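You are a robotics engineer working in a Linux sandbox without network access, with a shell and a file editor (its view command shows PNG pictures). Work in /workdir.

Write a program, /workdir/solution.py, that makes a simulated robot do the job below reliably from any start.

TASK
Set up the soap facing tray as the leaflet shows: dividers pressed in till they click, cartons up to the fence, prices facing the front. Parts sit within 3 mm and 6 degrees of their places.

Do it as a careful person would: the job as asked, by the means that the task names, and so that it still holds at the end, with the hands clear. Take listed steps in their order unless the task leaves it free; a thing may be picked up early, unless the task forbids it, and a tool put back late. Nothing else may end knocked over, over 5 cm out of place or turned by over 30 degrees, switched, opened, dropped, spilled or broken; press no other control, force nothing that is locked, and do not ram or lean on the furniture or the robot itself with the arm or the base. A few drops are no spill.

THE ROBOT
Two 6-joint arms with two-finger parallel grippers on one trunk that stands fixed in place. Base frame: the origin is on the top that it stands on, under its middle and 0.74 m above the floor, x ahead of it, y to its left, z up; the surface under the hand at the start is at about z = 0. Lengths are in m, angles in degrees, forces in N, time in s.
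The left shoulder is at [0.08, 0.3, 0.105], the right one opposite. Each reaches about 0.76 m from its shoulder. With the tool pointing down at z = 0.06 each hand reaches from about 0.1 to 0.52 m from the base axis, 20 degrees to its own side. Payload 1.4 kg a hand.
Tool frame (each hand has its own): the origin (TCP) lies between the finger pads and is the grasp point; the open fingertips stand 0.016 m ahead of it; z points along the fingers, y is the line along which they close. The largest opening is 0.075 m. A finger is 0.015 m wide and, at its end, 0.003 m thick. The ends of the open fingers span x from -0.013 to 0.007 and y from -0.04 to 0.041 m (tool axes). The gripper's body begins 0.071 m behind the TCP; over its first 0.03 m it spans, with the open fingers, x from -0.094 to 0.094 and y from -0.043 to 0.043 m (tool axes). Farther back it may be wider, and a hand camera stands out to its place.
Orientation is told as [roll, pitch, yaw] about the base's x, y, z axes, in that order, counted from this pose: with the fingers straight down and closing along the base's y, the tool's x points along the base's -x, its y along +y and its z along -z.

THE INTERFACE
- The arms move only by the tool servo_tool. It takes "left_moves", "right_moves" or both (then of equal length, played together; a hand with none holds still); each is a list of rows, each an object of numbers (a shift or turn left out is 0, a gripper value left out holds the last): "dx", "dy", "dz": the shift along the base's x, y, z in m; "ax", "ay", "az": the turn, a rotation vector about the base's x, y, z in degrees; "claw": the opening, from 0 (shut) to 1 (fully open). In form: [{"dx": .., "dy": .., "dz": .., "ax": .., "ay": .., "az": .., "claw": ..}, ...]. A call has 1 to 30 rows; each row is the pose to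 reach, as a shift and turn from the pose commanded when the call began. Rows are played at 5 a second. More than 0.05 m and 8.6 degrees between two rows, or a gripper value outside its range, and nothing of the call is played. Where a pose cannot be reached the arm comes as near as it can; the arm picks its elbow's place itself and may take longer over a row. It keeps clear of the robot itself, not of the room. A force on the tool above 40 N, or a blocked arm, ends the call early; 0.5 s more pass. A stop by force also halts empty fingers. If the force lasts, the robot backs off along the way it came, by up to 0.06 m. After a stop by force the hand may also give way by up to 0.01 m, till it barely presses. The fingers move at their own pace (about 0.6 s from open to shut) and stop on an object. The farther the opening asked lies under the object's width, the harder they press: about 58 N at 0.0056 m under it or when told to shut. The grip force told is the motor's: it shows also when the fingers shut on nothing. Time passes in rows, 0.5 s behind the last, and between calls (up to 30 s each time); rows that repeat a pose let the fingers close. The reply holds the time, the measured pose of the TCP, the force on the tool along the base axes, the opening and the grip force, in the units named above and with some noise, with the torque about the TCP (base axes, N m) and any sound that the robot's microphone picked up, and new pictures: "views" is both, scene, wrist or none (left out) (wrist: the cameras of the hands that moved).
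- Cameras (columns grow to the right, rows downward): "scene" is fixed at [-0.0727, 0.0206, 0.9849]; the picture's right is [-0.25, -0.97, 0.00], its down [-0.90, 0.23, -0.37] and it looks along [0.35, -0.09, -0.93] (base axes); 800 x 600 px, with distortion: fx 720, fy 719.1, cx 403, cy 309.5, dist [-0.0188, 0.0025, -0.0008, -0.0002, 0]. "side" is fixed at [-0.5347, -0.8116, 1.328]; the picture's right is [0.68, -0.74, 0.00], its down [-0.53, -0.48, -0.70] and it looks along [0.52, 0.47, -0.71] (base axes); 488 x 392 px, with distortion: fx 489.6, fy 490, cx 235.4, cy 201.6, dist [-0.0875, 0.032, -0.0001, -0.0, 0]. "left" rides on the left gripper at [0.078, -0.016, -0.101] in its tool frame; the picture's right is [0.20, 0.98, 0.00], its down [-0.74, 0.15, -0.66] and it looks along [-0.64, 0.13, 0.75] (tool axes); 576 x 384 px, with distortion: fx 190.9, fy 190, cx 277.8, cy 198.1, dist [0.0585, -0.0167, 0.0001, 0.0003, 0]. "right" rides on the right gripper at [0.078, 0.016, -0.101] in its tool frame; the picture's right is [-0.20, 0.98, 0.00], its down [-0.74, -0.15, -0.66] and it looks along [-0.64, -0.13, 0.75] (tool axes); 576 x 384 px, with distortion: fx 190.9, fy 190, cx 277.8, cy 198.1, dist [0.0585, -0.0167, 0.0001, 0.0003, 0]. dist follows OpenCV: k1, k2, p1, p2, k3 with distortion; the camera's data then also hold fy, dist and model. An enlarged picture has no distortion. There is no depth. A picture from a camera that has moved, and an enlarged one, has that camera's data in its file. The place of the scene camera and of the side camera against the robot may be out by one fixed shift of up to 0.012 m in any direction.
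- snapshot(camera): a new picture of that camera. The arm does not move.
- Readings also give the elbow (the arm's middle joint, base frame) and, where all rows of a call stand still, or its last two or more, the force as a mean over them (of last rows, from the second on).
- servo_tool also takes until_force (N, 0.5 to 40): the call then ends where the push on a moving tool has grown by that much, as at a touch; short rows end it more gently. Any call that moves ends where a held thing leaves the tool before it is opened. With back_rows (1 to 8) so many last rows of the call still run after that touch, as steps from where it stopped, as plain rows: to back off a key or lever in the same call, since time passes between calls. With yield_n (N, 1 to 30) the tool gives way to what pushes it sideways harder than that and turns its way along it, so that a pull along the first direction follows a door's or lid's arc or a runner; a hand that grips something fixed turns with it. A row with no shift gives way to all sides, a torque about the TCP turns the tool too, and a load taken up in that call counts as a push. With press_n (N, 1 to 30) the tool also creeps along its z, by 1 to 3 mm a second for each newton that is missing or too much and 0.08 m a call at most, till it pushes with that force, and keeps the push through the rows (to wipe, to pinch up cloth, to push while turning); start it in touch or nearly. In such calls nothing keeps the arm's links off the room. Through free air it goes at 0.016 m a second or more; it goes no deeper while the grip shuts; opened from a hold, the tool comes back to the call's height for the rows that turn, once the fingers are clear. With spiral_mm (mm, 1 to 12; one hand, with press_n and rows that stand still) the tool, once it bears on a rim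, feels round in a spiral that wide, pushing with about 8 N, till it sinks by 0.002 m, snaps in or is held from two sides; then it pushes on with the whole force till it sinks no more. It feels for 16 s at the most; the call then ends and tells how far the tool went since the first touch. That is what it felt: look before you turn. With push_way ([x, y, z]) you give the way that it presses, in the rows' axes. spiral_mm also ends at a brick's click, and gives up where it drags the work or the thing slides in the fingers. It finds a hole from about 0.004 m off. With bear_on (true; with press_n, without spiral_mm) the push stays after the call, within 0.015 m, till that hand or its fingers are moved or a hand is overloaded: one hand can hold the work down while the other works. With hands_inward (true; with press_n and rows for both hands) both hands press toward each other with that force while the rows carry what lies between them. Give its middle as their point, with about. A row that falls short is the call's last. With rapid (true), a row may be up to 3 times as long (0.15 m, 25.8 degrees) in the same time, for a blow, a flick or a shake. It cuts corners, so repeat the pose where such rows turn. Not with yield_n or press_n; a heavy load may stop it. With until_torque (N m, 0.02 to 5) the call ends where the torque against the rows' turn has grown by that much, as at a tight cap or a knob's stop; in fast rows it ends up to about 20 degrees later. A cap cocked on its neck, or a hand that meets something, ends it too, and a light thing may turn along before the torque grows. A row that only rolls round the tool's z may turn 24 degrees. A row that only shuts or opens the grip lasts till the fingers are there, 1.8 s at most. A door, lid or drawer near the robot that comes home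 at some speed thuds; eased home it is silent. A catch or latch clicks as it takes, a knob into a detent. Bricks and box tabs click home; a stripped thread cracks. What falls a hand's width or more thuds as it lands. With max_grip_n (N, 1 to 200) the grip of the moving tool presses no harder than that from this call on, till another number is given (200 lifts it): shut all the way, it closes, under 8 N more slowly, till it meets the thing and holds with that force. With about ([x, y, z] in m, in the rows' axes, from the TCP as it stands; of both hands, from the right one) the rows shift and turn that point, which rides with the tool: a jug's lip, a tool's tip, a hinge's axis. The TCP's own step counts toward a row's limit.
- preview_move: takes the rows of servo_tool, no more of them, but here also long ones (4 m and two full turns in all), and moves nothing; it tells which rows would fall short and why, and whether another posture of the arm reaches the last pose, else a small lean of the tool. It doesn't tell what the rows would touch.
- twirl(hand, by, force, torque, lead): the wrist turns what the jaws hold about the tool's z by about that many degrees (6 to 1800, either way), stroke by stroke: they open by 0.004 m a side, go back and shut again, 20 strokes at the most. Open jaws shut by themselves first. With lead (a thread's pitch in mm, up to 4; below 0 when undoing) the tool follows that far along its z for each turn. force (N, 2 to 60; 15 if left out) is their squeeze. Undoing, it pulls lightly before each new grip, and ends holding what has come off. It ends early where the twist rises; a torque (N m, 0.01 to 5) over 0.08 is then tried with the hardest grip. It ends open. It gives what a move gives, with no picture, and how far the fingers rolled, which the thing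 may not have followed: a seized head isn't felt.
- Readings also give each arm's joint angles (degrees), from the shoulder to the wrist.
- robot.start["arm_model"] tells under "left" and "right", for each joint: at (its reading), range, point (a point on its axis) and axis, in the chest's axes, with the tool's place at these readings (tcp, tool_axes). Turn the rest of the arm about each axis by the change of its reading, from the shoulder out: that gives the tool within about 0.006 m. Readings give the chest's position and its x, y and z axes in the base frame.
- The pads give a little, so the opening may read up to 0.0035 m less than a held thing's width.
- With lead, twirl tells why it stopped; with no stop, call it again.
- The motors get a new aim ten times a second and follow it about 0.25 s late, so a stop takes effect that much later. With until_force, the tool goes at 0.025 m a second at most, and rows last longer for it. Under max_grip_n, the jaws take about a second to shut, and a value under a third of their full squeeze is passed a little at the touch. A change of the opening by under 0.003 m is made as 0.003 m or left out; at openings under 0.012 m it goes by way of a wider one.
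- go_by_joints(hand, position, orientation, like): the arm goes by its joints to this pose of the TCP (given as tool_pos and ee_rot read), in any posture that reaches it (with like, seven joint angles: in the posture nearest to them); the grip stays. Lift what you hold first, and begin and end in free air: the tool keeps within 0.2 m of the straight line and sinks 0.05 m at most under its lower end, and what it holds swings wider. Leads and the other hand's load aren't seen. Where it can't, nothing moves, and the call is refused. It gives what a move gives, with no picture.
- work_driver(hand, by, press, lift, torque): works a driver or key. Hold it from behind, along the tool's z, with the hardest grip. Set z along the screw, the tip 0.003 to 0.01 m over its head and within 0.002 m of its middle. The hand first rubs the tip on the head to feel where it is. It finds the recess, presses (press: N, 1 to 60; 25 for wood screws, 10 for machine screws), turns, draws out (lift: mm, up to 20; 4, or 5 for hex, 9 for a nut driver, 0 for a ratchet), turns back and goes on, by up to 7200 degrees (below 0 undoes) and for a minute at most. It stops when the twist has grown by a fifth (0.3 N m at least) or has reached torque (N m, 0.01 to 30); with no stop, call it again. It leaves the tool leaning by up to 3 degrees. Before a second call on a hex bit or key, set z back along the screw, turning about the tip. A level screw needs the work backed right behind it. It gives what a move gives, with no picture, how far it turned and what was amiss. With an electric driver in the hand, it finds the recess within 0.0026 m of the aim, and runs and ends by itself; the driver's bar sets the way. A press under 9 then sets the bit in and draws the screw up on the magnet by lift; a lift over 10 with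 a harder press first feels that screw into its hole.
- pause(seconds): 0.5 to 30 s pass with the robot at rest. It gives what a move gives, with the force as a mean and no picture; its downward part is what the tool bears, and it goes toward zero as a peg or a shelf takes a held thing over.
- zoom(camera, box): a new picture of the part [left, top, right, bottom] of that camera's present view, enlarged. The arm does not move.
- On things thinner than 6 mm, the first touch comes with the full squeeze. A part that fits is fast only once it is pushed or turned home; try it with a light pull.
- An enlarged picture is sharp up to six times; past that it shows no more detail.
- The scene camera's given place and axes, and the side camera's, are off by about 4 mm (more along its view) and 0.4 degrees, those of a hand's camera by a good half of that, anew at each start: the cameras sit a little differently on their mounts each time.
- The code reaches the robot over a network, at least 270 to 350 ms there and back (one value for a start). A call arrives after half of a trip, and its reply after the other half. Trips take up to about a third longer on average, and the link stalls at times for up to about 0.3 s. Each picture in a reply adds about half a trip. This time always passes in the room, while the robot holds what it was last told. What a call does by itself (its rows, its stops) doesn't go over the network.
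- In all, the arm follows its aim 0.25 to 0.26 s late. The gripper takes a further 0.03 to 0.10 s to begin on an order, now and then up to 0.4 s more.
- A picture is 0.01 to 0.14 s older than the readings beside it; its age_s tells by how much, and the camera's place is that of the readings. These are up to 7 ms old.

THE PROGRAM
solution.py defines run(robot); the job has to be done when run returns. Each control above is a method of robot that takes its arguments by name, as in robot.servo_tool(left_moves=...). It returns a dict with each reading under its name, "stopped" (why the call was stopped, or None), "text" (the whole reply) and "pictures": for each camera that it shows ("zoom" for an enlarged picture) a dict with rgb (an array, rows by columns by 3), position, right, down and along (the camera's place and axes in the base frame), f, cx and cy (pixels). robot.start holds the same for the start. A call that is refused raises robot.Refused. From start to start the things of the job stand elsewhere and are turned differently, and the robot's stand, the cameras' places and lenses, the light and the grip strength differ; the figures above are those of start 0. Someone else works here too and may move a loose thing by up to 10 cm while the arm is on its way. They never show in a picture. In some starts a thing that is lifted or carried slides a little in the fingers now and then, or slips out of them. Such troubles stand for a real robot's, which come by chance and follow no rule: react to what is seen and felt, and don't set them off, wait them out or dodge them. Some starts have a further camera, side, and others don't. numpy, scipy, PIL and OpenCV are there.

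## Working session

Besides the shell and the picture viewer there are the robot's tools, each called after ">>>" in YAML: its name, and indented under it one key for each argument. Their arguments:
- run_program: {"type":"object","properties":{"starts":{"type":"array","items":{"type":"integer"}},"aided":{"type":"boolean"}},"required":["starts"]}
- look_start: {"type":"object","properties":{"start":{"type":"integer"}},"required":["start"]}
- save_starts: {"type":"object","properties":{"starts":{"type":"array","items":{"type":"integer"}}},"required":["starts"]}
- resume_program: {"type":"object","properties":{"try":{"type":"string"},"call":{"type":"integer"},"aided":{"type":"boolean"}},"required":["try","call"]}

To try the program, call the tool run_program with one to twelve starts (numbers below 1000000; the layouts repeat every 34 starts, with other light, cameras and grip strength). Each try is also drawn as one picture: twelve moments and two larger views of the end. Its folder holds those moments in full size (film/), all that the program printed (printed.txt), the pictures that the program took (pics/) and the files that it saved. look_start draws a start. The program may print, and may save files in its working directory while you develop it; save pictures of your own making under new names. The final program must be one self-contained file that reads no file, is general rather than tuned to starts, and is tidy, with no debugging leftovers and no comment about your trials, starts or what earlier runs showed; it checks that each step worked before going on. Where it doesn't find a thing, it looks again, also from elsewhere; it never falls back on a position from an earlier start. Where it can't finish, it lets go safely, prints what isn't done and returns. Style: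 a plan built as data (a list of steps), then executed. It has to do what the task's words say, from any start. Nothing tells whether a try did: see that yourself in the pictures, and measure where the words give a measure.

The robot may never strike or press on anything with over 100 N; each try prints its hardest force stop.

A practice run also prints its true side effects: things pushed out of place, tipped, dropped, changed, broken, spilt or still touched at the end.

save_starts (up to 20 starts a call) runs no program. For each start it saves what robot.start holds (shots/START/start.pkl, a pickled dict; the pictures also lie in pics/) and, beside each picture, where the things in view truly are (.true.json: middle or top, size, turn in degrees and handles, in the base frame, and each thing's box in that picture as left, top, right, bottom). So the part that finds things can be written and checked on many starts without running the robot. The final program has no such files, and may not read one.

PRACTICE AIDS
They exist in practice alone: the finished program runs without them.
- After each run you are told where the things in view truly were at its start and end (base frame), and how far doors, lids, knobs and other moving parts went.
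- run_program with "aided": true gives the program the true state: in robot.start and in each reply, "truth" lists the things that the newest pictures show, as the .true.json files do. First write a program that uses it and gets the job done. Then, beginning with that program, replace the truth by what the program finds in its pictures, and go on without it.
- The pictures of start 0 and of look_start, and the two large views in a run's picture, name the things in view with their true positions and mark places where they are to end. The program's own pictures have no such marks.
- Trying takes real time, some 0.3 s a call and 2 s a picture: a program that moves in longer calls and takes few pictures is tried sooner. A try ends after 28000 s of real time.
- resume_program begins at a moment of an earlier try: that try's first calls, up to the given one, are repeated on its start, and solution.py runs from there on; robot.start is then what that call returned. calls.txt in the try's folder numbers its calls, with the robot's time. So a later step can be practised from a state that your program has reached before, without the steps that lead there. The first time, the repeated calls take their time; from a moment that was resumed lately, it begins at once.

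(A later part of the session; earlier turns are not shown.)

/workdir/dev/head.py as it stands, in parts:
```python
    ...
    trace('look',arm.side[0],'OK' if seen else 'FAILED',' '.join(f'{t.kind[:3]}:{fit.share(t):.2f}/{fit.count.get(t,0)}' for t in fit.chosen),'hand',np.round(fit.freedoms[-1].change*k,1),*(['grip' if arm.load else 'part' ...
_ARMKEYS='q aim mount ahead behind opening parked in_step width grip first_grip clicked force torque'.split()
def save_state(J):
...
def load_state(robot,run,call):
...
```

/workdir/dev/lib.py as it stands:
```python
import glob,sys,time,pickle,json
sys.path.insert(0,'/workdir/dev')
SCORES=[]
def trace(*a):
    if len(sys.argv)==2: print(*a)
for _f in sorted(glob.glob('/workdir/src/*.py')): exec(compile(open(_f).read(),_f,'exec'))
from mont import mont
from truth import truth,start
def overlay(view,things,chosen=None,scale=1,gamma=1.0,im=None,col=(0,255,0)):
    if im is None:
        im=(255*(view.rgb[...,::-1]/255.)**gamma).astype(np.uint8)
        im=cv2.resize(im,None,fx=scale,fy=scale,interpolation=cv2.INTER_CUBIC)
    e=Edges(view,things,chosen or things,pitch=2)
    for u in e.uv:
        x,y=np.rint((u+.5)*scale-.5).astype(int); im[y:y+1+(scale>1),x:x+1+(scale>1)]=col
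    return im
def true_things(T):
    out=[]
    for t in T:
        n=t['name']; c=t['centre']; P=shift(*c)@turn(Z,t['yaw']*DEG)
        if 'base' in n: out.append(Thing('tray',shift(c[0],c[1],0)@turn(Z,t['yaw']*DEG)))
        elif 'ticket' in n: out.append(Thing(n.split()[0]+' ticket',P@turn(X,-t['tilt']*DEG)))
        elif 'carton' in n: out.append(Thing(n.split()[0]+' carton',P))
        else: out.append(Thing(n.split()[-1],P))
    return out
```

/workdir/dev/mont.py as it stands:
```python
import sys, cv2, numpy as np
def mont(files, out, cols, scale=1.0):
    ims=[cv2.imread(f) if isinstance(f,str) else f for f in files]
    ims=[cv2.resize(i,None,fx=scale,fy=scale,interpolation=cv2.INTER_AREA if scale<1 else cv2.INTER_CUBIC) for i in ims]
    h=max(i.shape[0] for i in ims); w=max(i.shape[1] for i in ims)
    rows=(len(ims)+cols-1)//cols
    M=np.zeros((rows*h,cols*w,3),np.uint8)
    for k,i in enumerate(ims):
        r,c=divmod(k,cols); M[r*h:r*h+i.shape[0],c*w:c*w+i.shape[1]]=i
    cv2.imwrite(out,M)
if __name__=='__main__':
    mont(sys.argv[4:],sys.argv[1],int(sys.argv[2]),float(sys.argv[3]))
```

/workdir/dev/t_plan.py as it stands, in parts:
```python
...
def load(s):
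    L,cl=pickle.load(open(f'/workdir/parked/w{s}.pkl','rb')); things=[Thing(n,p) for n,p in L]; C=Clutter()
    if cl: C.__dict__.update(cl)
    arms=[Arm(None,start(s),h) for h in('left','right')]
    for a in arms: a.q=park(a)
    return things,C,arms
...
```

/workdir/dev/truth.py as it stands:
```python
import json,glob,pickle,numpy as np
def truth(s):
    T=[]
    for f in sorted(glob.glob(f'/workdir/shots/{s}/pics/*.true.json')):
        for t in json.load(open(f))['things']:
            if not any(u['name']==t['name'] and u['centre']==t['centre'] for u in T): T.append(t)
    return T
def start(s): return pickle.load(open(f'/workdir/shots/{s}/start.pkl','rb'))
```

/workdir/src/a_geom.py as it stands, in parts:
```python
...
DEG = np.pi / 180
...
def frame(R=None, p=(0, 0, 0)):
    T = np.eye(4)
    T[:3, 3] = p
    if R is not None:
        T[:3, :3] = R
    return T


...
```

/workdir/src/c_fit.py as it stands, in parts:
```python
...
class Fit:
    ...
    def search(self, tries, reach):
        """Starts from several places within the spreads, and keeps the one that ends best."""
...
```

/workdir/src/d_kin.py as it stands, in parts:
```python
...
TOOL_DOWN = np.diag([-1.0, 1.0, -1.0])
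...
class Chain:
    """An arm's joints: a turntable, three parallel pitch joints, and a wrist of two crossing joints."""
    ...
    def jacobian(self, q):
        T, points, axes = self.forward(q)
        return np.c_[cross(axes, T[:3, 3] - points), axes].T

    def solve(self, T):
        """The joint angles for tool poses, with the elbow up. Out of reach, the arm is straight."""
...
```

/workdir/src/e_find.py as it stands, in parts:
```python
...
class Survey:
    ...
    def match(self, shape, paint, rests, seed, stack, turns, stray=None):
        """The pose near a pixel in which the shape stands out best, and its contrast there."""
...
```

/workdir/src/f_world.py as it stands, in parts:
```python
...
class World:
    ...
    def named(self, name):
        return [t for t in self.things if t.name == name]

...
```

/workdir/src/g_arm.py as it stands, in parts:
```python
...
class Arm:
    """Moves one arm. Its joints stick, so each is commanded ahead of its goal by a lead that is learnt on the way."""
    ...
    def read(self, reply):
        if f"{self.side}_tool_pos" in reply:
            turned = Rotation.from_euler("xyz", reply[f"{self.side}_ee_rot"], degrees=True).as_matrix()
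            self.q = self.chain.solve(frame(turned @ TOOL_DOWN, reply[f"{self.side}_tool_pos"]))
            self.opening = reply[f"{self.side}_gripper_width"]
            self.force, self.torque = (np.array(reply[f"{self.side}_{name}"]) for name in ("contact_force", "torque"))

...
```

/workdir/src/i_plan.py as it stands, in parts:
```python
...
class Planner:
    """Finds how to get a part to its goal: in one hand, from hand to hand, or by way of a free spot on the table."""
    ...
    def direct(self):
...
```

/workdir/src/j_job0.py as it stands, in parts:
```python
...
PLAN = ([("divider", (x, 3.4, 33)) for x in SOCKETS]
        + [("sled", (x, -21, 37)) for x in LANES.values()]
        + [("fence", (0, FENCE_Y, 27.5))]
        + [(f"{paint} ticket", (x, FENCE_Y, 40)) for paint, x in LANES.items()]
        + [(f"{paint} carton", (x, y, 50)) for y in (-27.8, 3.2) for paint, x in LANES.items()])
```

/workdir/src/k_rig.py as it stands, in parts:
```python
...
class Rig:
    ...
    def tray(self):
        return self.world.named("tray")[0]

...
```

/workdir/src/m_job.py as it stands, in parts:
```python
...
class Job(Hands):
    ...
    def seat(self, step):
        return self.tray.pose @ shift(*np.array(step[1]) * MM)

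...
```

View /workdir/runs/014_start0/film.png

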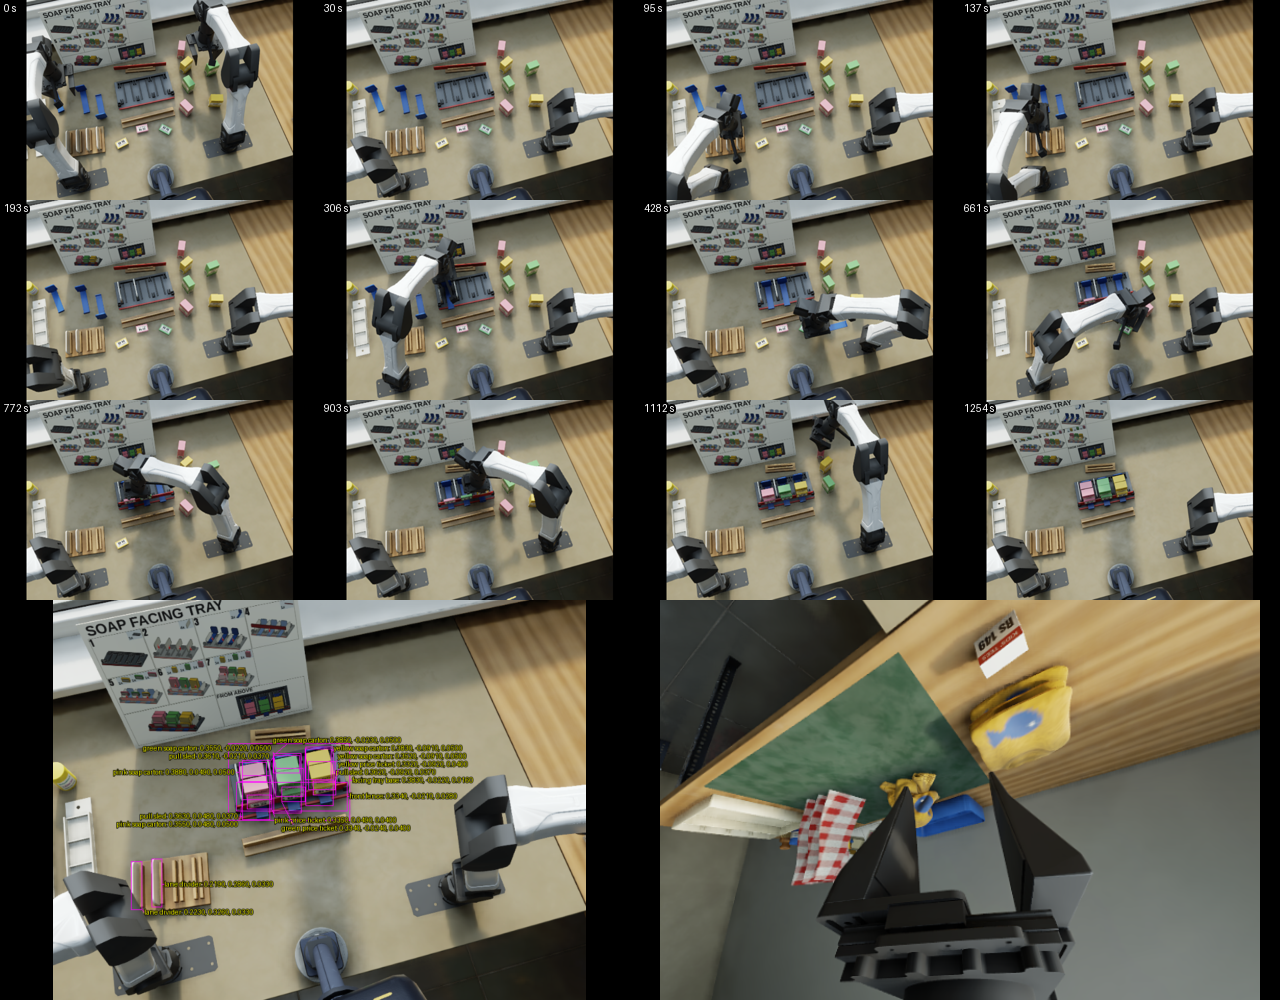

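```bash
cd /workdir; export OMP_NUM_THREADS=1; cat > dev/t_stiff.py <<'E'
exec(open('/workdir/dev/lib.py').read())
import re
np.set_printoptions(linewidth=200,suppress=True,precision=2)
rows=[]
for d in ['014_start0','014_start8']:
    st=pickle.load(open(f'runs/{d}/states/start.pkl','rb'))
    T={int(l.split()[0]):l for l in open(f'runs/{d}/texts.txt')}
    def rd(n,side):
        g=lambda k: np.array(eval(re.search(side+'_'+k+r': (\[.*?\])',T[n])[1]))
        ch=Chain(st,side); q=ch.solve(frame(Rotation.from_euler('xyz',g('ee_rot'),degrees=True).as_matrix()@TOOL_DOWN,g('tool_pos')))
        return ch,q,np.r_[g('contact_force'),g('torque')]
    for l in open(f'runs/{d}/trace.txt'):
        m=re.match(r'\[(\d+)\] press (\d+) \[(.*?)\]',l)
        if m:
            n=int(m[1]); side='left' if 'left_moves' in T[n] else 'right'
            ch,q,w=rd(n,side)
            if m[2]=='17': _,q0,w0=rd(n-1,side); print()
            J=ch.jacobian(q); cmd=J.T@np.r_[0,0,-float(m[2]),[float(v) for v in m[3].split()]]/Arm.STIFFNESS
            dq=cmd-(q-q0); tau=-J.T@(w-w0)
            print(n,m[2],'defl',dq/DEG,'tau',tau,'K',np.round(tau/dq),'moved',(q-q0)/DEG)
E
python dev/t_stiff.py x x; cd runs/014_start0; grep -B3 -E 'RESULT (fence|.*ticket|sled)' trace.txt | grep look | cut -c1-220
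```

```text
58 17 defl [-0.02  4.26  2.67 -0.35  0.39  0.14] tau [ 0.06  6.6   4.45  0.48 -0.16 -0.03] K [-225.   89.   95.  -80.  -24.  -14.] moved [ 0.02  0.26  0.17 -0.02  0.09 -0.06]

85 17 defl [ 0.03  5.21  2.5  -0.21  0.28  0.26] tau [-0.18  7.04  4.66  0.67  0.3  -0.09] K [-362.   77.  107. -180.   63.  -20.] moved [-0.03  0.03  0.38 -0.16  0.16 -0.1 ]
86 20 defl [-0.02  5.57  3.34 -1.17  0.82  0.35] tau [-0.2   7.56  4.08 -0.31  0.28  0.01] K [754.  78.  70.  15.  20.   2.] moved [ 0.02  0.38 -0.18  0.26  0.26 -0.04]
87 22 defl [-0.01  5.54  3.58 -2.28  1.56  0.66] tau [ 0.04  7.2   3.37 -0.89  0.18  0.18] K [-406.   74.   54.   22.    7.   16.] moved [ 0.01  0.6  -0.52  0.44  0.34 -0.04]
88 24 defl [-0.13  5.55  3.63 -3.48  1.75  1.  ] tau [ 0.05  7.89  4.34 -0.27  0.27  0.13] K [-21.  82.  69.   4.   9.   7.] moved [ 0.13  0.72 -0.74  0.59  0.71  0.09]
89 26 defl [-0.11  5.74  4.04 -4.29  1.76  1.2 ] tau [-0.36  7.78  3.91 -0.74  0.38  0.2 ] K [183.  78.  55.  10.  12.  10.] moved [ 0.11  0.89 -1.07  0.82  0.79  0.18]
90 28 defl [-0.12  6.33  4.22 -4.38  1.51  1.32] tau [-0.12  9.41  5.29 -0.18  0.3   0.15] K [58. 85. 72.  2. 12.  7.] moved [ 0.12  0.87 -0.98  0.75  0.79  0.19]
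91 30 defl [-0.12  6.76  4.5  -4.68  1.15  1.48] tau [ 0.03 10.08  5.6  -0.23  0.21  0.14] K [-15.  85.  71.   3.  11.   6.] moved [ 0.12  0.97 -1.01  0.83  0.81  0.2 ]

126 17 defl [-0.11  4.93  3.09  0.23  0.52 -0.2 ] tau [ 0.04  7.91  5.92  1.48  0.04 -0.18] K [-21.  92. 110. 363.   5.  52.] moved [ 0.11  0.37  0.08 -0.03  0.02  0.06]
127 20 defl [-0.13  5.52  4.08 -0.16  1.14 -0.34] tau [-0.03  8.09  5.18  0.66 -0.02 -0.06] K [  11.   84.   73. -237.   -1.   10.] moved [ 0.13  0.71 -0.37  0.36  0.02  0.02]
128 22 defl [-0.28  5.84  4.08 -0.5   1.4  -0.39] tau [-0.41  9.61  6.67  1.49  0.05 -0.18] K [  82.   94.   94. -171.    2.   27.] moved [ 0.28  0.77 -0.24  0.23  0.52  0.08]

58 17 defl [0.14 3.7  2.86 0.14 0.19 0.14] tau [ 0.1   5.68  4.41  0.13 -0.08  0.01] K [ 43.  88.  88.  53. -24.   2.] moved [-0.14  0.41  0.12 -0.12 -0.05 -0.11]

85 17 defl [ 0.01  3.84  3.14 -0.09  0.21  0.1 ] tau [-0.1   6.18  3.74  0.01  0.03 -0.06] K [-387.   92.   68.   -9.    8.  -33.] moved [-0.01  0.63 -0.14  0.09  0.01 -0.06]

110 17 defl [0.12 4.38 3.04 0.11 0.57 0.13] tau [ 0.72  5.94  2.93 -0.97 -0.11  0.16] K [ 336.   78.   55. -505.  -11.   69.] moved [-0.12  0.57  0.05 -0.03 -0.23 -0.15]

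148 17 defl [-0.08  4.99  3.55  0.22 -0.48  0.14] tau [-0.2   6.81  3.04 -0.75 -0.25  0.14] K [ 137.   78.   49. -197.   30.   58.] moved [ 0.08  0.52 -0.22  0.3   0.03 -0.07]
149 20 defl [-0.24  5.39  4.09 -0.61 -0.5   0.5 ] tau [-0.51  6.93  3.57 -0.37 -0.07  0.13] K [121.  74.  50.  35.   8.  15.] moved [ 0.24  0.76 -0.53  0.52  0.47  0.03]
150 22 defl [-0.27  5.71  4.8  -1.02 -0.43  0.59] tau [-0.86  9.89  6.55  1.13 -0.09 -0.03] K [179.  99.  78. -63.  13.  -3.] moved [ 0.27  1.03 -0.92  0.84  0.53  0.01]
151 24 defl [-0.42  6.3   4.66 -0.91 -0.38  0.43] tau [-0.95 10.46  6.6   1.04 -0.07 -0.1 ] K [128.  95.  81. -66.  11. -13.] moved [ 0.42  1.03 -0.45  0.67  0.83  0.13]
[164] look l OK tra:0.73/670 div:0.78/119 div:0.83/117 fen:0.88/111 sle:0.60/200 hand [-0.3 -0.8  0.6  0.  -0.1 -0.1] part [-0.3 -0.3 -0.9 -1.7 -0.2 -0.4]  true [-69.5 -21.6  37. ] tilt 0 est-true [-0.5  1.4 -0.5]
[196] look l OK tra:0.76/821 div:0.88/120 sle:0.82/142 fen:0.93/175 sle:0.80/199 hand [-0.7 -0.7  0.7 -0.1  0.   0. ] part [-1.9  1.4 -3.3 -0.5 -0.6 -0.3]  true [ -0.5 -22.   37. ] tilt 0 est-true [0.1 0.1 0.6]
[249] look r OK tra:0.74/970 sle:0.88/205 fen:0.88/141 sta:0.94/242 sle:0.68/202 hand [-0.2  0.2  0.1  0.1  0.1  0.1] part [-2.1  1.   0.1 -0.  -1.6  0.1]  true [ 70.5 -19.4  37. ] tilt 0 est-true [-0.8 -2.2  2.5]
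[283] look r OK tra:0.86/664 sle:0.89/226 div:0.91/62 sle:0.84/246 fen:0.92/157 hand [-1.6  0.2 -0.1 -0.2  0.1  0.1] part [-0.2  0.  -0.6  2.3  1.3  0.4]  true [  0.1 -49.   28. ] tilt 0 est-true [ 1.5 -0.4  2.3]
[308] look r OK tra:0.85/718 sle:0.91/187 div:0.90/51 sle:0.80/302 fen:0.93/176 hand [-2.1  0.6  0.2  0.   0.2  0.2] part [-0.3  0.  -0.9  1.9  1.3  0.1]  true [  0.1 -49.   28. ] tilt 0 est-true [ 1.5 -0.6  6. ]
[355] look l OK tra:0.77/620 sle:0.73/224 div:0.82/112 div:0.73/80 tic:0.70/139 hand [-0.9 -2.7  0.8 -0.4 -0.  -0.2] part [ 0.  -0.   0.6 -0.1  0.8 -0.2]  true [-69.9 -48.6  40. ] tilt 0 est-true [ 0.1 -0.6 -1.7]
[427] look r OK tra:0.81/745 fen:0.85/90 sle:0.82/285 div:1.00/79 tic:0.75/103 hand [-1.8 -0.1  0.4 -0.1  0.1  0.1] part [ 0.7  1.9 -2.2 -0.2 -0.5 -0.6]  true [  0.1 -49.   40. ] tilt 0 est-true [-2.2  0.5 -1.7]
[452] look r OK tra:0.84/732 fen:0.73/106 sle:0.81/285 div:0.98/75 tic:0.74/105 hand [-1.3 -0.5  0.1 -0.1  0.   0.1] part [ 1.   0.4 -1.6  1.1 -1.2 -0.7]  true [  3.2 -49.9  40. ] tilt 0 est-true [-2.5  1.2 -3. ]
[502] look r OK tra:0.85/1036 sle:0.77/261 tic:0.69/50 fen:0.68/71 tic:0.81/136 hand [-2.1  0.9 -0.1 -0.1  0.   0.3] part [-0.  -2.1 -0.4  1.   0.8  0.4]  true [ 74.2 -50.3  40. ] tilt 0 est-true [-2.2  0.6 -1.7]
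[526] look r OK tra:0.85/990 sle:0.79/277 tic:0.70/65 fen:0.73/73 tic:0.77/142 hand [-2.5  1.  -0.  -0.1  0.1  0.3] part [-0.6  1.  -0.5  0.8  0.3  0.3]  true [ 71.2 -49.4  40. ] tilt 0 est-true [-1.9  0.  -1.5]
```

```bash
cd /workdir/runs/014_start0/looks; python /workdir/dev/mont.py /workdir/v/a.png 3 1 0249.jpg 0283.jpg 0308.jpg 0355.jpg 0427.jpg 0452.jpg 0483.jpg 0502.jpg 0659.jpg
```

```text
(no output)
```

View /workdir/v/a.png

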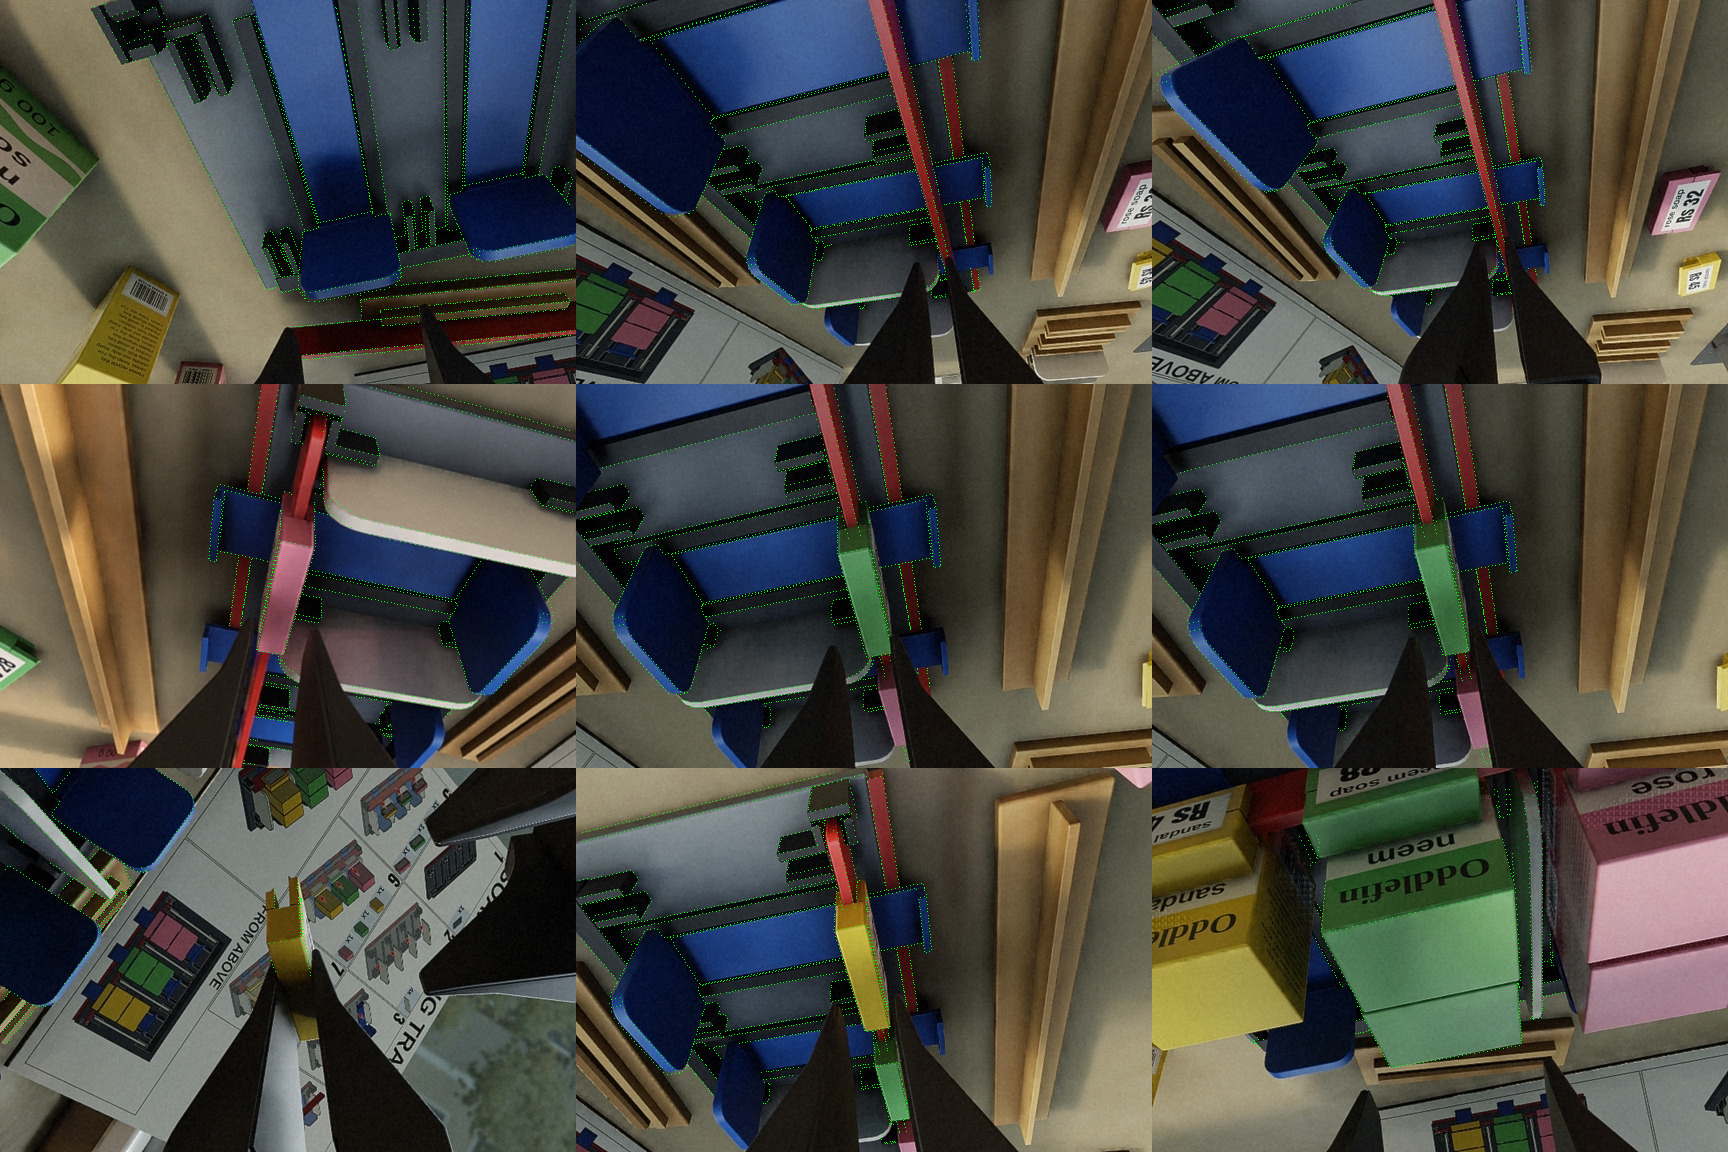

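```bash
cd /workdir; export OMP_NUM_THREADS=1; for s in 0 8; do grep -A1 'slip?' runs/014_start$s/trace.txt | grep -B1 SLID | grep slip; grep 'slip?' runs/014_start$s/trace.txt | awk '{print $4-$3}' | sort -n | awk '{printf "%.2f ",$1} END {print ""}'; done; sed -n '/^\[12[0-9]\]/p' runs/014_start8/trace.txt | grep -v trim | cut -c1-200; cat >> dev/lib.py <<'E'
def logcall(*a): pass
def loglook(*a): pass
def offline(run,call):
    g={}; src=open('/workdir/dev/head.py').read(); exec(src[src.index('_ARMKEYS='):],globals()); globals().update(_pk=pickle,_N=[0])
    return load_state(None,run,call)
np.set_printoptions(linewidth=200,suppress=True,precision=2)
E
ls runs/014_start0/states; cat > dev/t1.py <<'E'
exec(open('/workdir/dev/lib.py').read())
J=offline('014_start0',133)
for a in J.arms: print(a.offset.state[:10]/DEG)
for part in J.world.named('divider'):
    if part in J.seated.values(): continue
    P=Planner(J.arms,J.world.things,J.clutter,part,J.seat(PLAN[2]),[])
    print(part.place,P.rise_in,P.rise_out,[(np.isfinite(P.takes[a].min(0)).sum(),np.isfinite(P.puts[a].min(0)).sum(),(P.takes[a].min(0)+P.puts[a].min(0)).min()) for a in J.arms],P.direct()[0])
print(J.tray.place)
E
python dev/t1.py x x
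```

```text
[483]    slip? 0.5 0.65 [-2.8 -0.5  4.5  0.1 -0.2 -0.1]
-0.09 -0.08 -0.05 -0.04 -0.04 -0.02 -0.02 -0.01 -0.01 0.00 0.00 0.00 0.00 0.00 0.00 0.00 0.00 0.00 0.01 0.01 0.01 0.01 0.01 0.01 0.02 0.02 0.02 0.03 0.03 0.03 0.04 0.04 0.04 0.05 0.05 0.05 0.05 0.05 0.05 0.05 0.06 0.06 0.07 0.07 0.08 0.08 0.15 
[129]    slip? 0.52 0.68 [ 0.2 -0.1 -0.6  0.5 -2.1 -0.1]
[199]    slip? 0.57 0.77 [-2.7  0.1 -0.7 -0.2  3.6 -0.5]
[303]    slip? 0.6 0.79 [ 0.6  0.1  0.2  0.5  3.4 -0.1]
-0.09 -0.04 -0.03 -0.03 -0.01 0.00 0.01 0.01 0.01 0.01 0.02 0.02 0.02 0.02 0.07 0.09 0.12 0.15 0.16 0.19 0.20 
[120] look l OK tra:0.92/117 rac:0.69/989 rai:0.59/149 div:0.74/116 hand [ 0.1  0.3  0.1  0.2  0.  -0.4] part [ 0.3 -0.7 -0.1 -0.5  0.2 -0.8] 
[124] at grasp [  0.9   0.8   0.5   7.5 -20.9   0.5]
[125] closed 0.003 0.004
[129]    slip? 0.52 0.68 [ 0.2 -0.1 -0.6  0.5 -2.1 -0.1]
[129] SLID
[129] look l OK div:0.97/77 car:0.96/100 car:0.99/84 div:0.97/84 tra:0.89/1236 div:0.52/63 hand [-0.4 -0.5 -0.3 -0.1  0.1  0.1] grip [-0.7  0.1 -0.2  0.5  0.   0.1] 
133.pkl
136.pkl
164.pkl
196.pkl
217.pkl
249.pkl
283.pkl
308.pkl
35.pkl
355.pkl
427.pkl
452.pkl
502.pkl
526.pkl
557.pkl
585.pkl
608.pkl
63.pkl
634.pkl
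659.pkl
96.pkl
start.pkl
[ 0.19  0.67 -0.46 -2.21  0.23 -2.29 -0.11 -0.07  0.1  -0.49]
[-0.38  0.34  0.09  2.34  0.36  1.4   0.22  0.03  0.51 -0.36]
[0.22 0.33 0.03] 0.03 0.03 [(np.int64(9), np.int64(26), np.float64(inf)), (np.int64(0), np.int64(38), np.float64(inf))] inf
[0.21 0.29 0.03] 0.03 0.03 [(np.int64(9), np.int64(26), np.float64(inf)), (np.int64(0), np.int64(38), np.float64(inf))] inf
[ 0.38 -0.02  0.  ]
```

```bash
cd /workdir && ls && wc -l src/*.py dev/*.py && cat build.sh && cat src/a_geom.py src/b_models.py
```

```text
__pycache__
build.sh
dev
parked
pics
runs
shots
solution.py
src
start0
v
   158 src/a_geom.py
   108 src/b_models.py
   319 src/c_fit.py
    94 src/d_kin.py
   189 src/e_find.py
   125 src/f_world.py
   246 src/g_arm.py
   122 src/h_room.py
   227 src/i_plan.py
     9 src/j_job0.py
   185 src/k_rig.py
   184 src/l_skill.py
    40 src/m_job.py
    29 dev/base0.py
   125 dev/cad.py
    32 dev/cad2.py
    18 dev/cad3.py
    44 dev/cad_all.py
    36 dev/cad_finger.py
    22 dev/cad_tray.py
    23 dev/colstat.py
     8 dev/e0.py
    24 dev/e1.py
    17 dev/e2.py
    15 dev/e3.py
    10 dev/e4.py
    13 dev/e5.py
    35 dev/exp.py
    18 dev/fake.py
    51 dev/head.py
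     4 dev/lg.py
    31 dev/lib.py
    13 dev/lib0.py
    12 dev/mont.py
    12 dev/ortho.py
    11 dev/plot.py
     8 dev/t1.py
    10 dev/t_ctl.py
    13 dev/t_dbg.py
    29 dev/t_find.py
     9 dev/t_maps.py
     8 dev/t_mount.py
    25 dev/t_plan.py
    20 dev/t_stiff.py
    18 dev/t_tones.py
     8 dev/truth.py
    17 dev/worlds.py
  2774 total
#!/bin/bash
cd /workdir; cat src/*.py dev/head.py $@ > solution.py; python -m py_compile solution.py
from collections import namedtuple
from functools import lru_cache

import cv2
import numpy as np
from scipy.spatial import ConvexHull
from scipy.spatial.transform import Rotation

MM = 1e-3
DEG = np.pi / 180
X, Y, Z = np.eye(3)


# ---------------------------------------------------------------- frames

def unit(v):
    return v / np.maximum(np.linalg.norm(v, axis=-1, keepdims=True), 1e-12)


def cross(a, b):
    return a[..., [1, 2, 0]] * b[..., [2, 0, 1]] - a[..., [2, 0, 1]] * b[..., [1, 2, 0]]


def rot(v):
    return cv2.Rodrigues(np.asarray(v, float))[0]


def rotvec(R):
    return Rotation.from_matrix(R).as_rotvec()


def frame(R=None, p=(0, 0, 0)):
    T = np.eye(4)
    T[:3, 3] = p
    if R is not None:
        T[:3, :3] = R
    return T


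def shift(x, y, z):
    return frame(None, (x, y, z))


def turn(axis, angle):
    return frame(rot(axis * angle))


def inv(T):
    return frame(T[:3, :3].T, -T[:3, :3].T @ T[:3, 3])


def apply(T, P):
    return np.asarray(P) @ T[:3, :3].T + T[:3, 3]


def moved(T, d):
    """T shifted by d[:3] and turned about its own origin by d[3:], in the outer axes."""
    d = np.asarray(d, float)
    return frame(rot(d[3:]) @ T[:3, :3] if len(d) > 3 else T[:3, :3], T[:3, 3] + d[:3])


def lifted(T, heights):
    """Poses raised by each of the heights, which become the last axis before the matrix."""
    return T[..., None, :, :] + np.multiply.outer(heights, shift(0, 0, 1) - np.eye(4))


def gap(A, B):
    """The shift and turn that take A to B."""
    return np.r_[B[:3, 3] - A[:3, 3], rotvec(B[:3, :3] @ A[:3, :3].T)]


def heading(v):
    return np.arctan2(v[1], v[0])


def wrap(a):
    return (a + np.pi) % (2 * np.pi) - np.pi


def norm(v):
    return float(np.linalg.norm(v))


def tone(rgb):
    """Brightness and two chroma values, on a log scale: steps in them hardly depend on the light."""
    return np.log(np.asarray(rgb, np.float32) + 18) @ np.array(
        [[0.33, 1.1, 0.55], [0.34, -1.1, 0.55], [0.33, 0.0, -1.1]], np.float32)


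# ---------------------------------------------------------------- shapes

class Solid:
    """A convex piece of a thing, from its corners in mm."""

    def __init__(self, corners, paint, sharp=True):
        corners = np.asarray(corners, float) * MM
        hull = ConvexHull(corners)
        planes = []
        for e in hull.equations:
            if not any(np.abs(e - p).max() < 1e-6 for p in planes):
                planes.append(e)
        self.planes = np.array(planes)
        self.corners = corners[hull.vertices]
        self.paint = paint
        self.sharp = sharp
        on = np.abs(self.corners @ self.planes[:, :3].T + self.planes[:, 3]) < 1e-7
        self.edges = [(i, j) for i in range(len(on)) for j in range(i) if (on[i] & on[j]).sum() >= 2]


def box(x0, x1, y0, y1, z0, z1, paint, sharp=True):
    return Solid([(x, y, z) for x in (x0, x1) for y in (y0, y1) for z in (z0, z1)], paint, sharp)


def prism(profile, axis, lo, hi, paint):
    return Solid([np.insert(np.array(p, float), axis, t) for p in profile for t in (lo, hi)], paint)


class Shape:
    """A thing as a union of convex pieces, with points strung along their edges."""

    def __init__(self, solids, spacing=1.5 * MM):
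        self.solids = solids
        self.corners = np.vstack([s.corners for s in solids])
        self.lo, self.hi = self.corners.min(0), self.corners.max(0)
        self.middle = np.mean([s.corners.mean(0) for s in solids if s.paint != "unknown"] or [self.lo], 0)
        points, ways = [], []
        for s in solids:
            for i, j in s.edges:
                a, b = s.corners[i], s.corners[j]
                n = int(norm(b - a) / spacing)
                if s.sharp and n:
                    points.append(a + (np.arange(n)[:, None] + 0.5) / n * (b - a))
                    ways.append(np.tile(unit(b - a), (n, 1)))
        self.points = np.vstack(points) if points else np.zeros((0, 3))
        self.ways = np.vstack(ways) if points else np.zeros((0, 3))


class Thing:
    """A shape somewhere."""

    def __init__(self, name, pose, shape=None):
        self.name, self.pose, self.shape = name, pose, shape or SHAPES[name]

    @property
    def place(self):
        return self.pose[:3, 3]

    @property
    def kind(self):
        return self.name.split()[-1]

    @property
    def corners(self):
        return apply(self.pose, self.shape.corners)


def corners_of(things):
    return np.vstack([t.corners for t in things])

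# ---------------------------------------------------------------- the kit (mm)

# Each paint's tone against the table's: on a level face, and on an upright one.
PAINTS = {
    "table": ((0, 0, 0), (0, 0, 0)), "unknown": ((0, 0, 0), (0, 0, 0)), "finger": ((-1.3, -0.05, -0.2), (-1.3, -0.05, -0.2)),
    "plate": ((-0.01, -0.11, -0.26), (-0.6, -0.07, -0.17)), "black": ((-0.32, -0.1, -0.25), (-1.35, -0.09, -0.25)),
    "wood": ((-0.02, 0.1, 0.13), (-0.75, 0.22, 0.43)), "red": ((-0.06, 0.54, 0.15), (-1.0, 0.86, 0.5)),
    "blue": ((-0.12, -0.45, -0.79), (-0.77, -0.43, -0.91)), "white": ((0.41, -0.04, -0.15), (-0.05, 0.0, -0.04)),
    "pink": ((0.31, 0.13, -0.13), (-0.23, 0.31, 0.03)), "green": ((0.18, -0.27, -0.06), (-0.35, -0.26, 0.16)),
    "yellow": ((0.25, 0.01, 0.22), (-0.32, 0.12, 0.76)), "label": ((0.41, -0.05, -0.16), (0.0, 0.0, -0.04))}
PAINT_NUMBER = {name: k for k, name in enumerate(PAINTS)}
PAINT_TONE = np.array(list(PAINTS.values()))

LANES = {"pink": -70, "green": 0, "yellow": 70}
SOCKETS = (-105, -35, 35, 105)
FENCE_Y = -49.4
SIDES = (-1, 1)


def rounded(half, z0, z1, r):
    """The outline of a plate with round upper corners."""
    arc = np.linspace(0, np.pi / 2, 5)
    return [(s * (half - r + r * np.cos(t)), z1 - r + r * np.sin(t)) for s in SIDES for t in arc] + [(-half, z0), (half, z0)]


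def cheek(middle, side, top):
    """The section of one wall of a slot, with its lead-in."""
    return [(middle + side * a, z) for a, z in ((2.4, 10), (2.4, top - 2.4), (3.85, top), (6.4, top), (6.4, 10))]


def tray_shape():
    solids = [box(-124.6, 124.6, -61.7, 67.1, 0, 10, "plate"), box(-122.9, 122.9, -67.2, -61.7, 1, 9.6, "red"),
              box(-111.85, 111.85, 51.05, 60.3, 10, 24.1, "black")]
    solids += [box(x + s * 13.75, x + s * 20.65, -43.4, 51.05, 10, 14.05, "black") for x in LANES.values() for s in SIDES]
    for x in SOCKETS:
        solids += [prism(cheek(x, s, 24.1), 1, *span, "black") for s in SIDES for span in ((32.75, 51.05), (-43.9, -27.4))]
        solids.append(box(x - 6.4, x + 6.4, -46.4, -44.2, 10, 22.05, "black"))
    for s in SIDES:
        solids += [prism(cheek(FENCE_Y, t, 31.9), 0, s * 112.45, s * 120.55, "black") for t in SIDES]
        end_wall = [(s * x, z) for x, z in ((120.55, 10), (120.55, 29.4), (122, 31.9), (124.6, 31.9), (124.6, 10))]
        solids.append(prism(end_wall, 1, FENCE_Y - 6.4, FENCE_Y + 6.4, "black"))
        solids.append(box(s * 112.45, s * 120.55, FENCE_Y - 2.4, FENCE_Y + 2.4, 10, 15, "black"))
    return Shape(solids)


def ticket_shape(paint):
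    legs = [prism([(s * y, z) for y, z in ((2.4, 0), (5.2, 0), (5.2, -15.25), (3.9, -15.25), (2.4, -12.5))], 0, -24, 24, paint)
            for s in SIDES]
    return Shape([box(-24, 24, -5.2, 5.2, 0, 15.25, paint), box(-20, 20, -5.4, -5.2, -9.5, 9.5, "label")] + legs)


def carton_shape(paint):
    """A box with a printed band on its broad faces and a bar code low on its narrow ones."""
    return Shape([box(-25, 25, -15, 15, -36, 36, paint), box(-24.9, 24.9, -15.05, 15.05, -20, 14, "unknown", False),
                  box(-25.05, 25.05, -12, 12, -34, -15, "unknown", False)])


def leaflet_shape():
    """The leaning sheet on its foot, with the coloured blocks of its lowest drawings."""
    def patch(x0, x1, h0, h1, paint, proud):
        return prism([(h * 0.44 + d, h * 0.9) for h in (h0, h1) for d in (-proud, 2)], 0, x0, x1, paint)

    solids = [prism([(0, 0), (130, 266), (210, 0)], 0, -218, 218, "unknown"), patch(47, 166, 56, 73, "black", 0.5)]
    for k, paint in enumerate(("red", "green", "yellow")):
        solids.append(patch(62 + 33 * k, 84 + 33 * k, 22, 52, paint, 0.5))
        solids.append(patch(-142 + 30 * k, -120 + 30 * k, 50 - 8 * k, 72 - 8 * k, paint, 0.5))
    return Shape(solids)


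RACK_SLOTS = (-60, -20, 20, 60)
SHAPES = {
    "tray": tray_shape(), "leaflet": leaflet_shape(),
    "rack": Shape([box(-80, 80, -55, 55, 0, 10, "wood")]
                  + [box(x + s * 3, x + s * 9.5, -43, 43, 10, 24, "wood") for x in RACK_SLOTS for s in SIDES]),
    "stand": Shape([box(-70, 70, -20, 20, 0, 10, "wood")] + [box(-58, 58, s * 3.5, s * 9.8, 10, 18, "wood") for s in SIDES]),
    "rail": Shape([box(-114.6, 114.6, -19.9, 19.9, 0, 10, "wood"), box(-110, 110, -2, 2, 10, 30, "wood")]),
    "divider": Shape([prism(rounded(46, -23, 23, 14), 0, -2, 2, "white")]),
    "fence": Shape([box(-120, 120, -2, 2, -12.5, 12.5, "red")]),
    "sled": Shape([box(-13, 13, -57, 57, -27, -24, "blue"), box(-13, 13, -57, -54, -24, -16.7, "blue"),
                   box(-13, 13, 52, 57, -24, -19.3, "blue"), prism(rounded(21, -19.3, 27, 7), 1, 52, 57, "blue")]),
    **{f"{paint} ticket": ticket_shape(paint) for paint in LANES},
    **{f"{paint} carton": carton_shape(paint) for paint in LANES}}


def finger_solids(side, opening, bulk):
    """Three slabs, from the tip up. With bulk 1 they enclose the finger, with 0 they follow its outline."""
    levels = ((16, 5.5, -6, 0, 2.85, 3), (-8, 6.3, -24.7 - 5 * bulk, 0.05, 6.2, 7.5),
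              (-32, 8, -45.7 - 8 * bulk, 2.3, 14, 17), (-50, 8, -73 - 22 * bulk, 3, 21.6, 32))
    rings = [[(x, side * (opening / 2 / MM + y), z) for x, outer in ((front, 1), (back, 0.8 + 0.2 * bulk))
              for y in (inner, inner + outer * ((thick if bulk else thin) - inner))]
             for z, front, back, inner, thin, thick in levels]
    return [Solid(rings[k] + rings[k + 1], "finger") for k in range(3)]


def body_solids(camera_y, opening):
    """The gripper's body, its wrist, and the camera on its stalk."""
    wide = max(50, opening / 2 / MM + 33)
    ring = [(-46 + 44 * np.cos(t), 44 * np.sin(t)) for t in np.arange(8) * np.pi / 4]
    stalk = [(x, y + s * 11, z + t * 13) for x, y, z in ((-20, 0, -128), (70, camera_y, -113)) for s in SIDES for t in SIDES]
    return [box(-95, 7, -wide, wide, -90, -52, "unknown", False), prism(ring, 2, -215, -90, "unknown"),
            box(62, 95, camera_y - 17, camera_y + 17, -124, -88, "unknown"), Solid(stalk, "unknown")]


@lru_cache(maxsize=None)
def hand_shape(sign, opening_mm):
    opening = opening_mm * MM
    return Shape([s for side in SIDES for s in finger_solids(side, opening, 1)] + body_solids(-16 * sign, opening))
```

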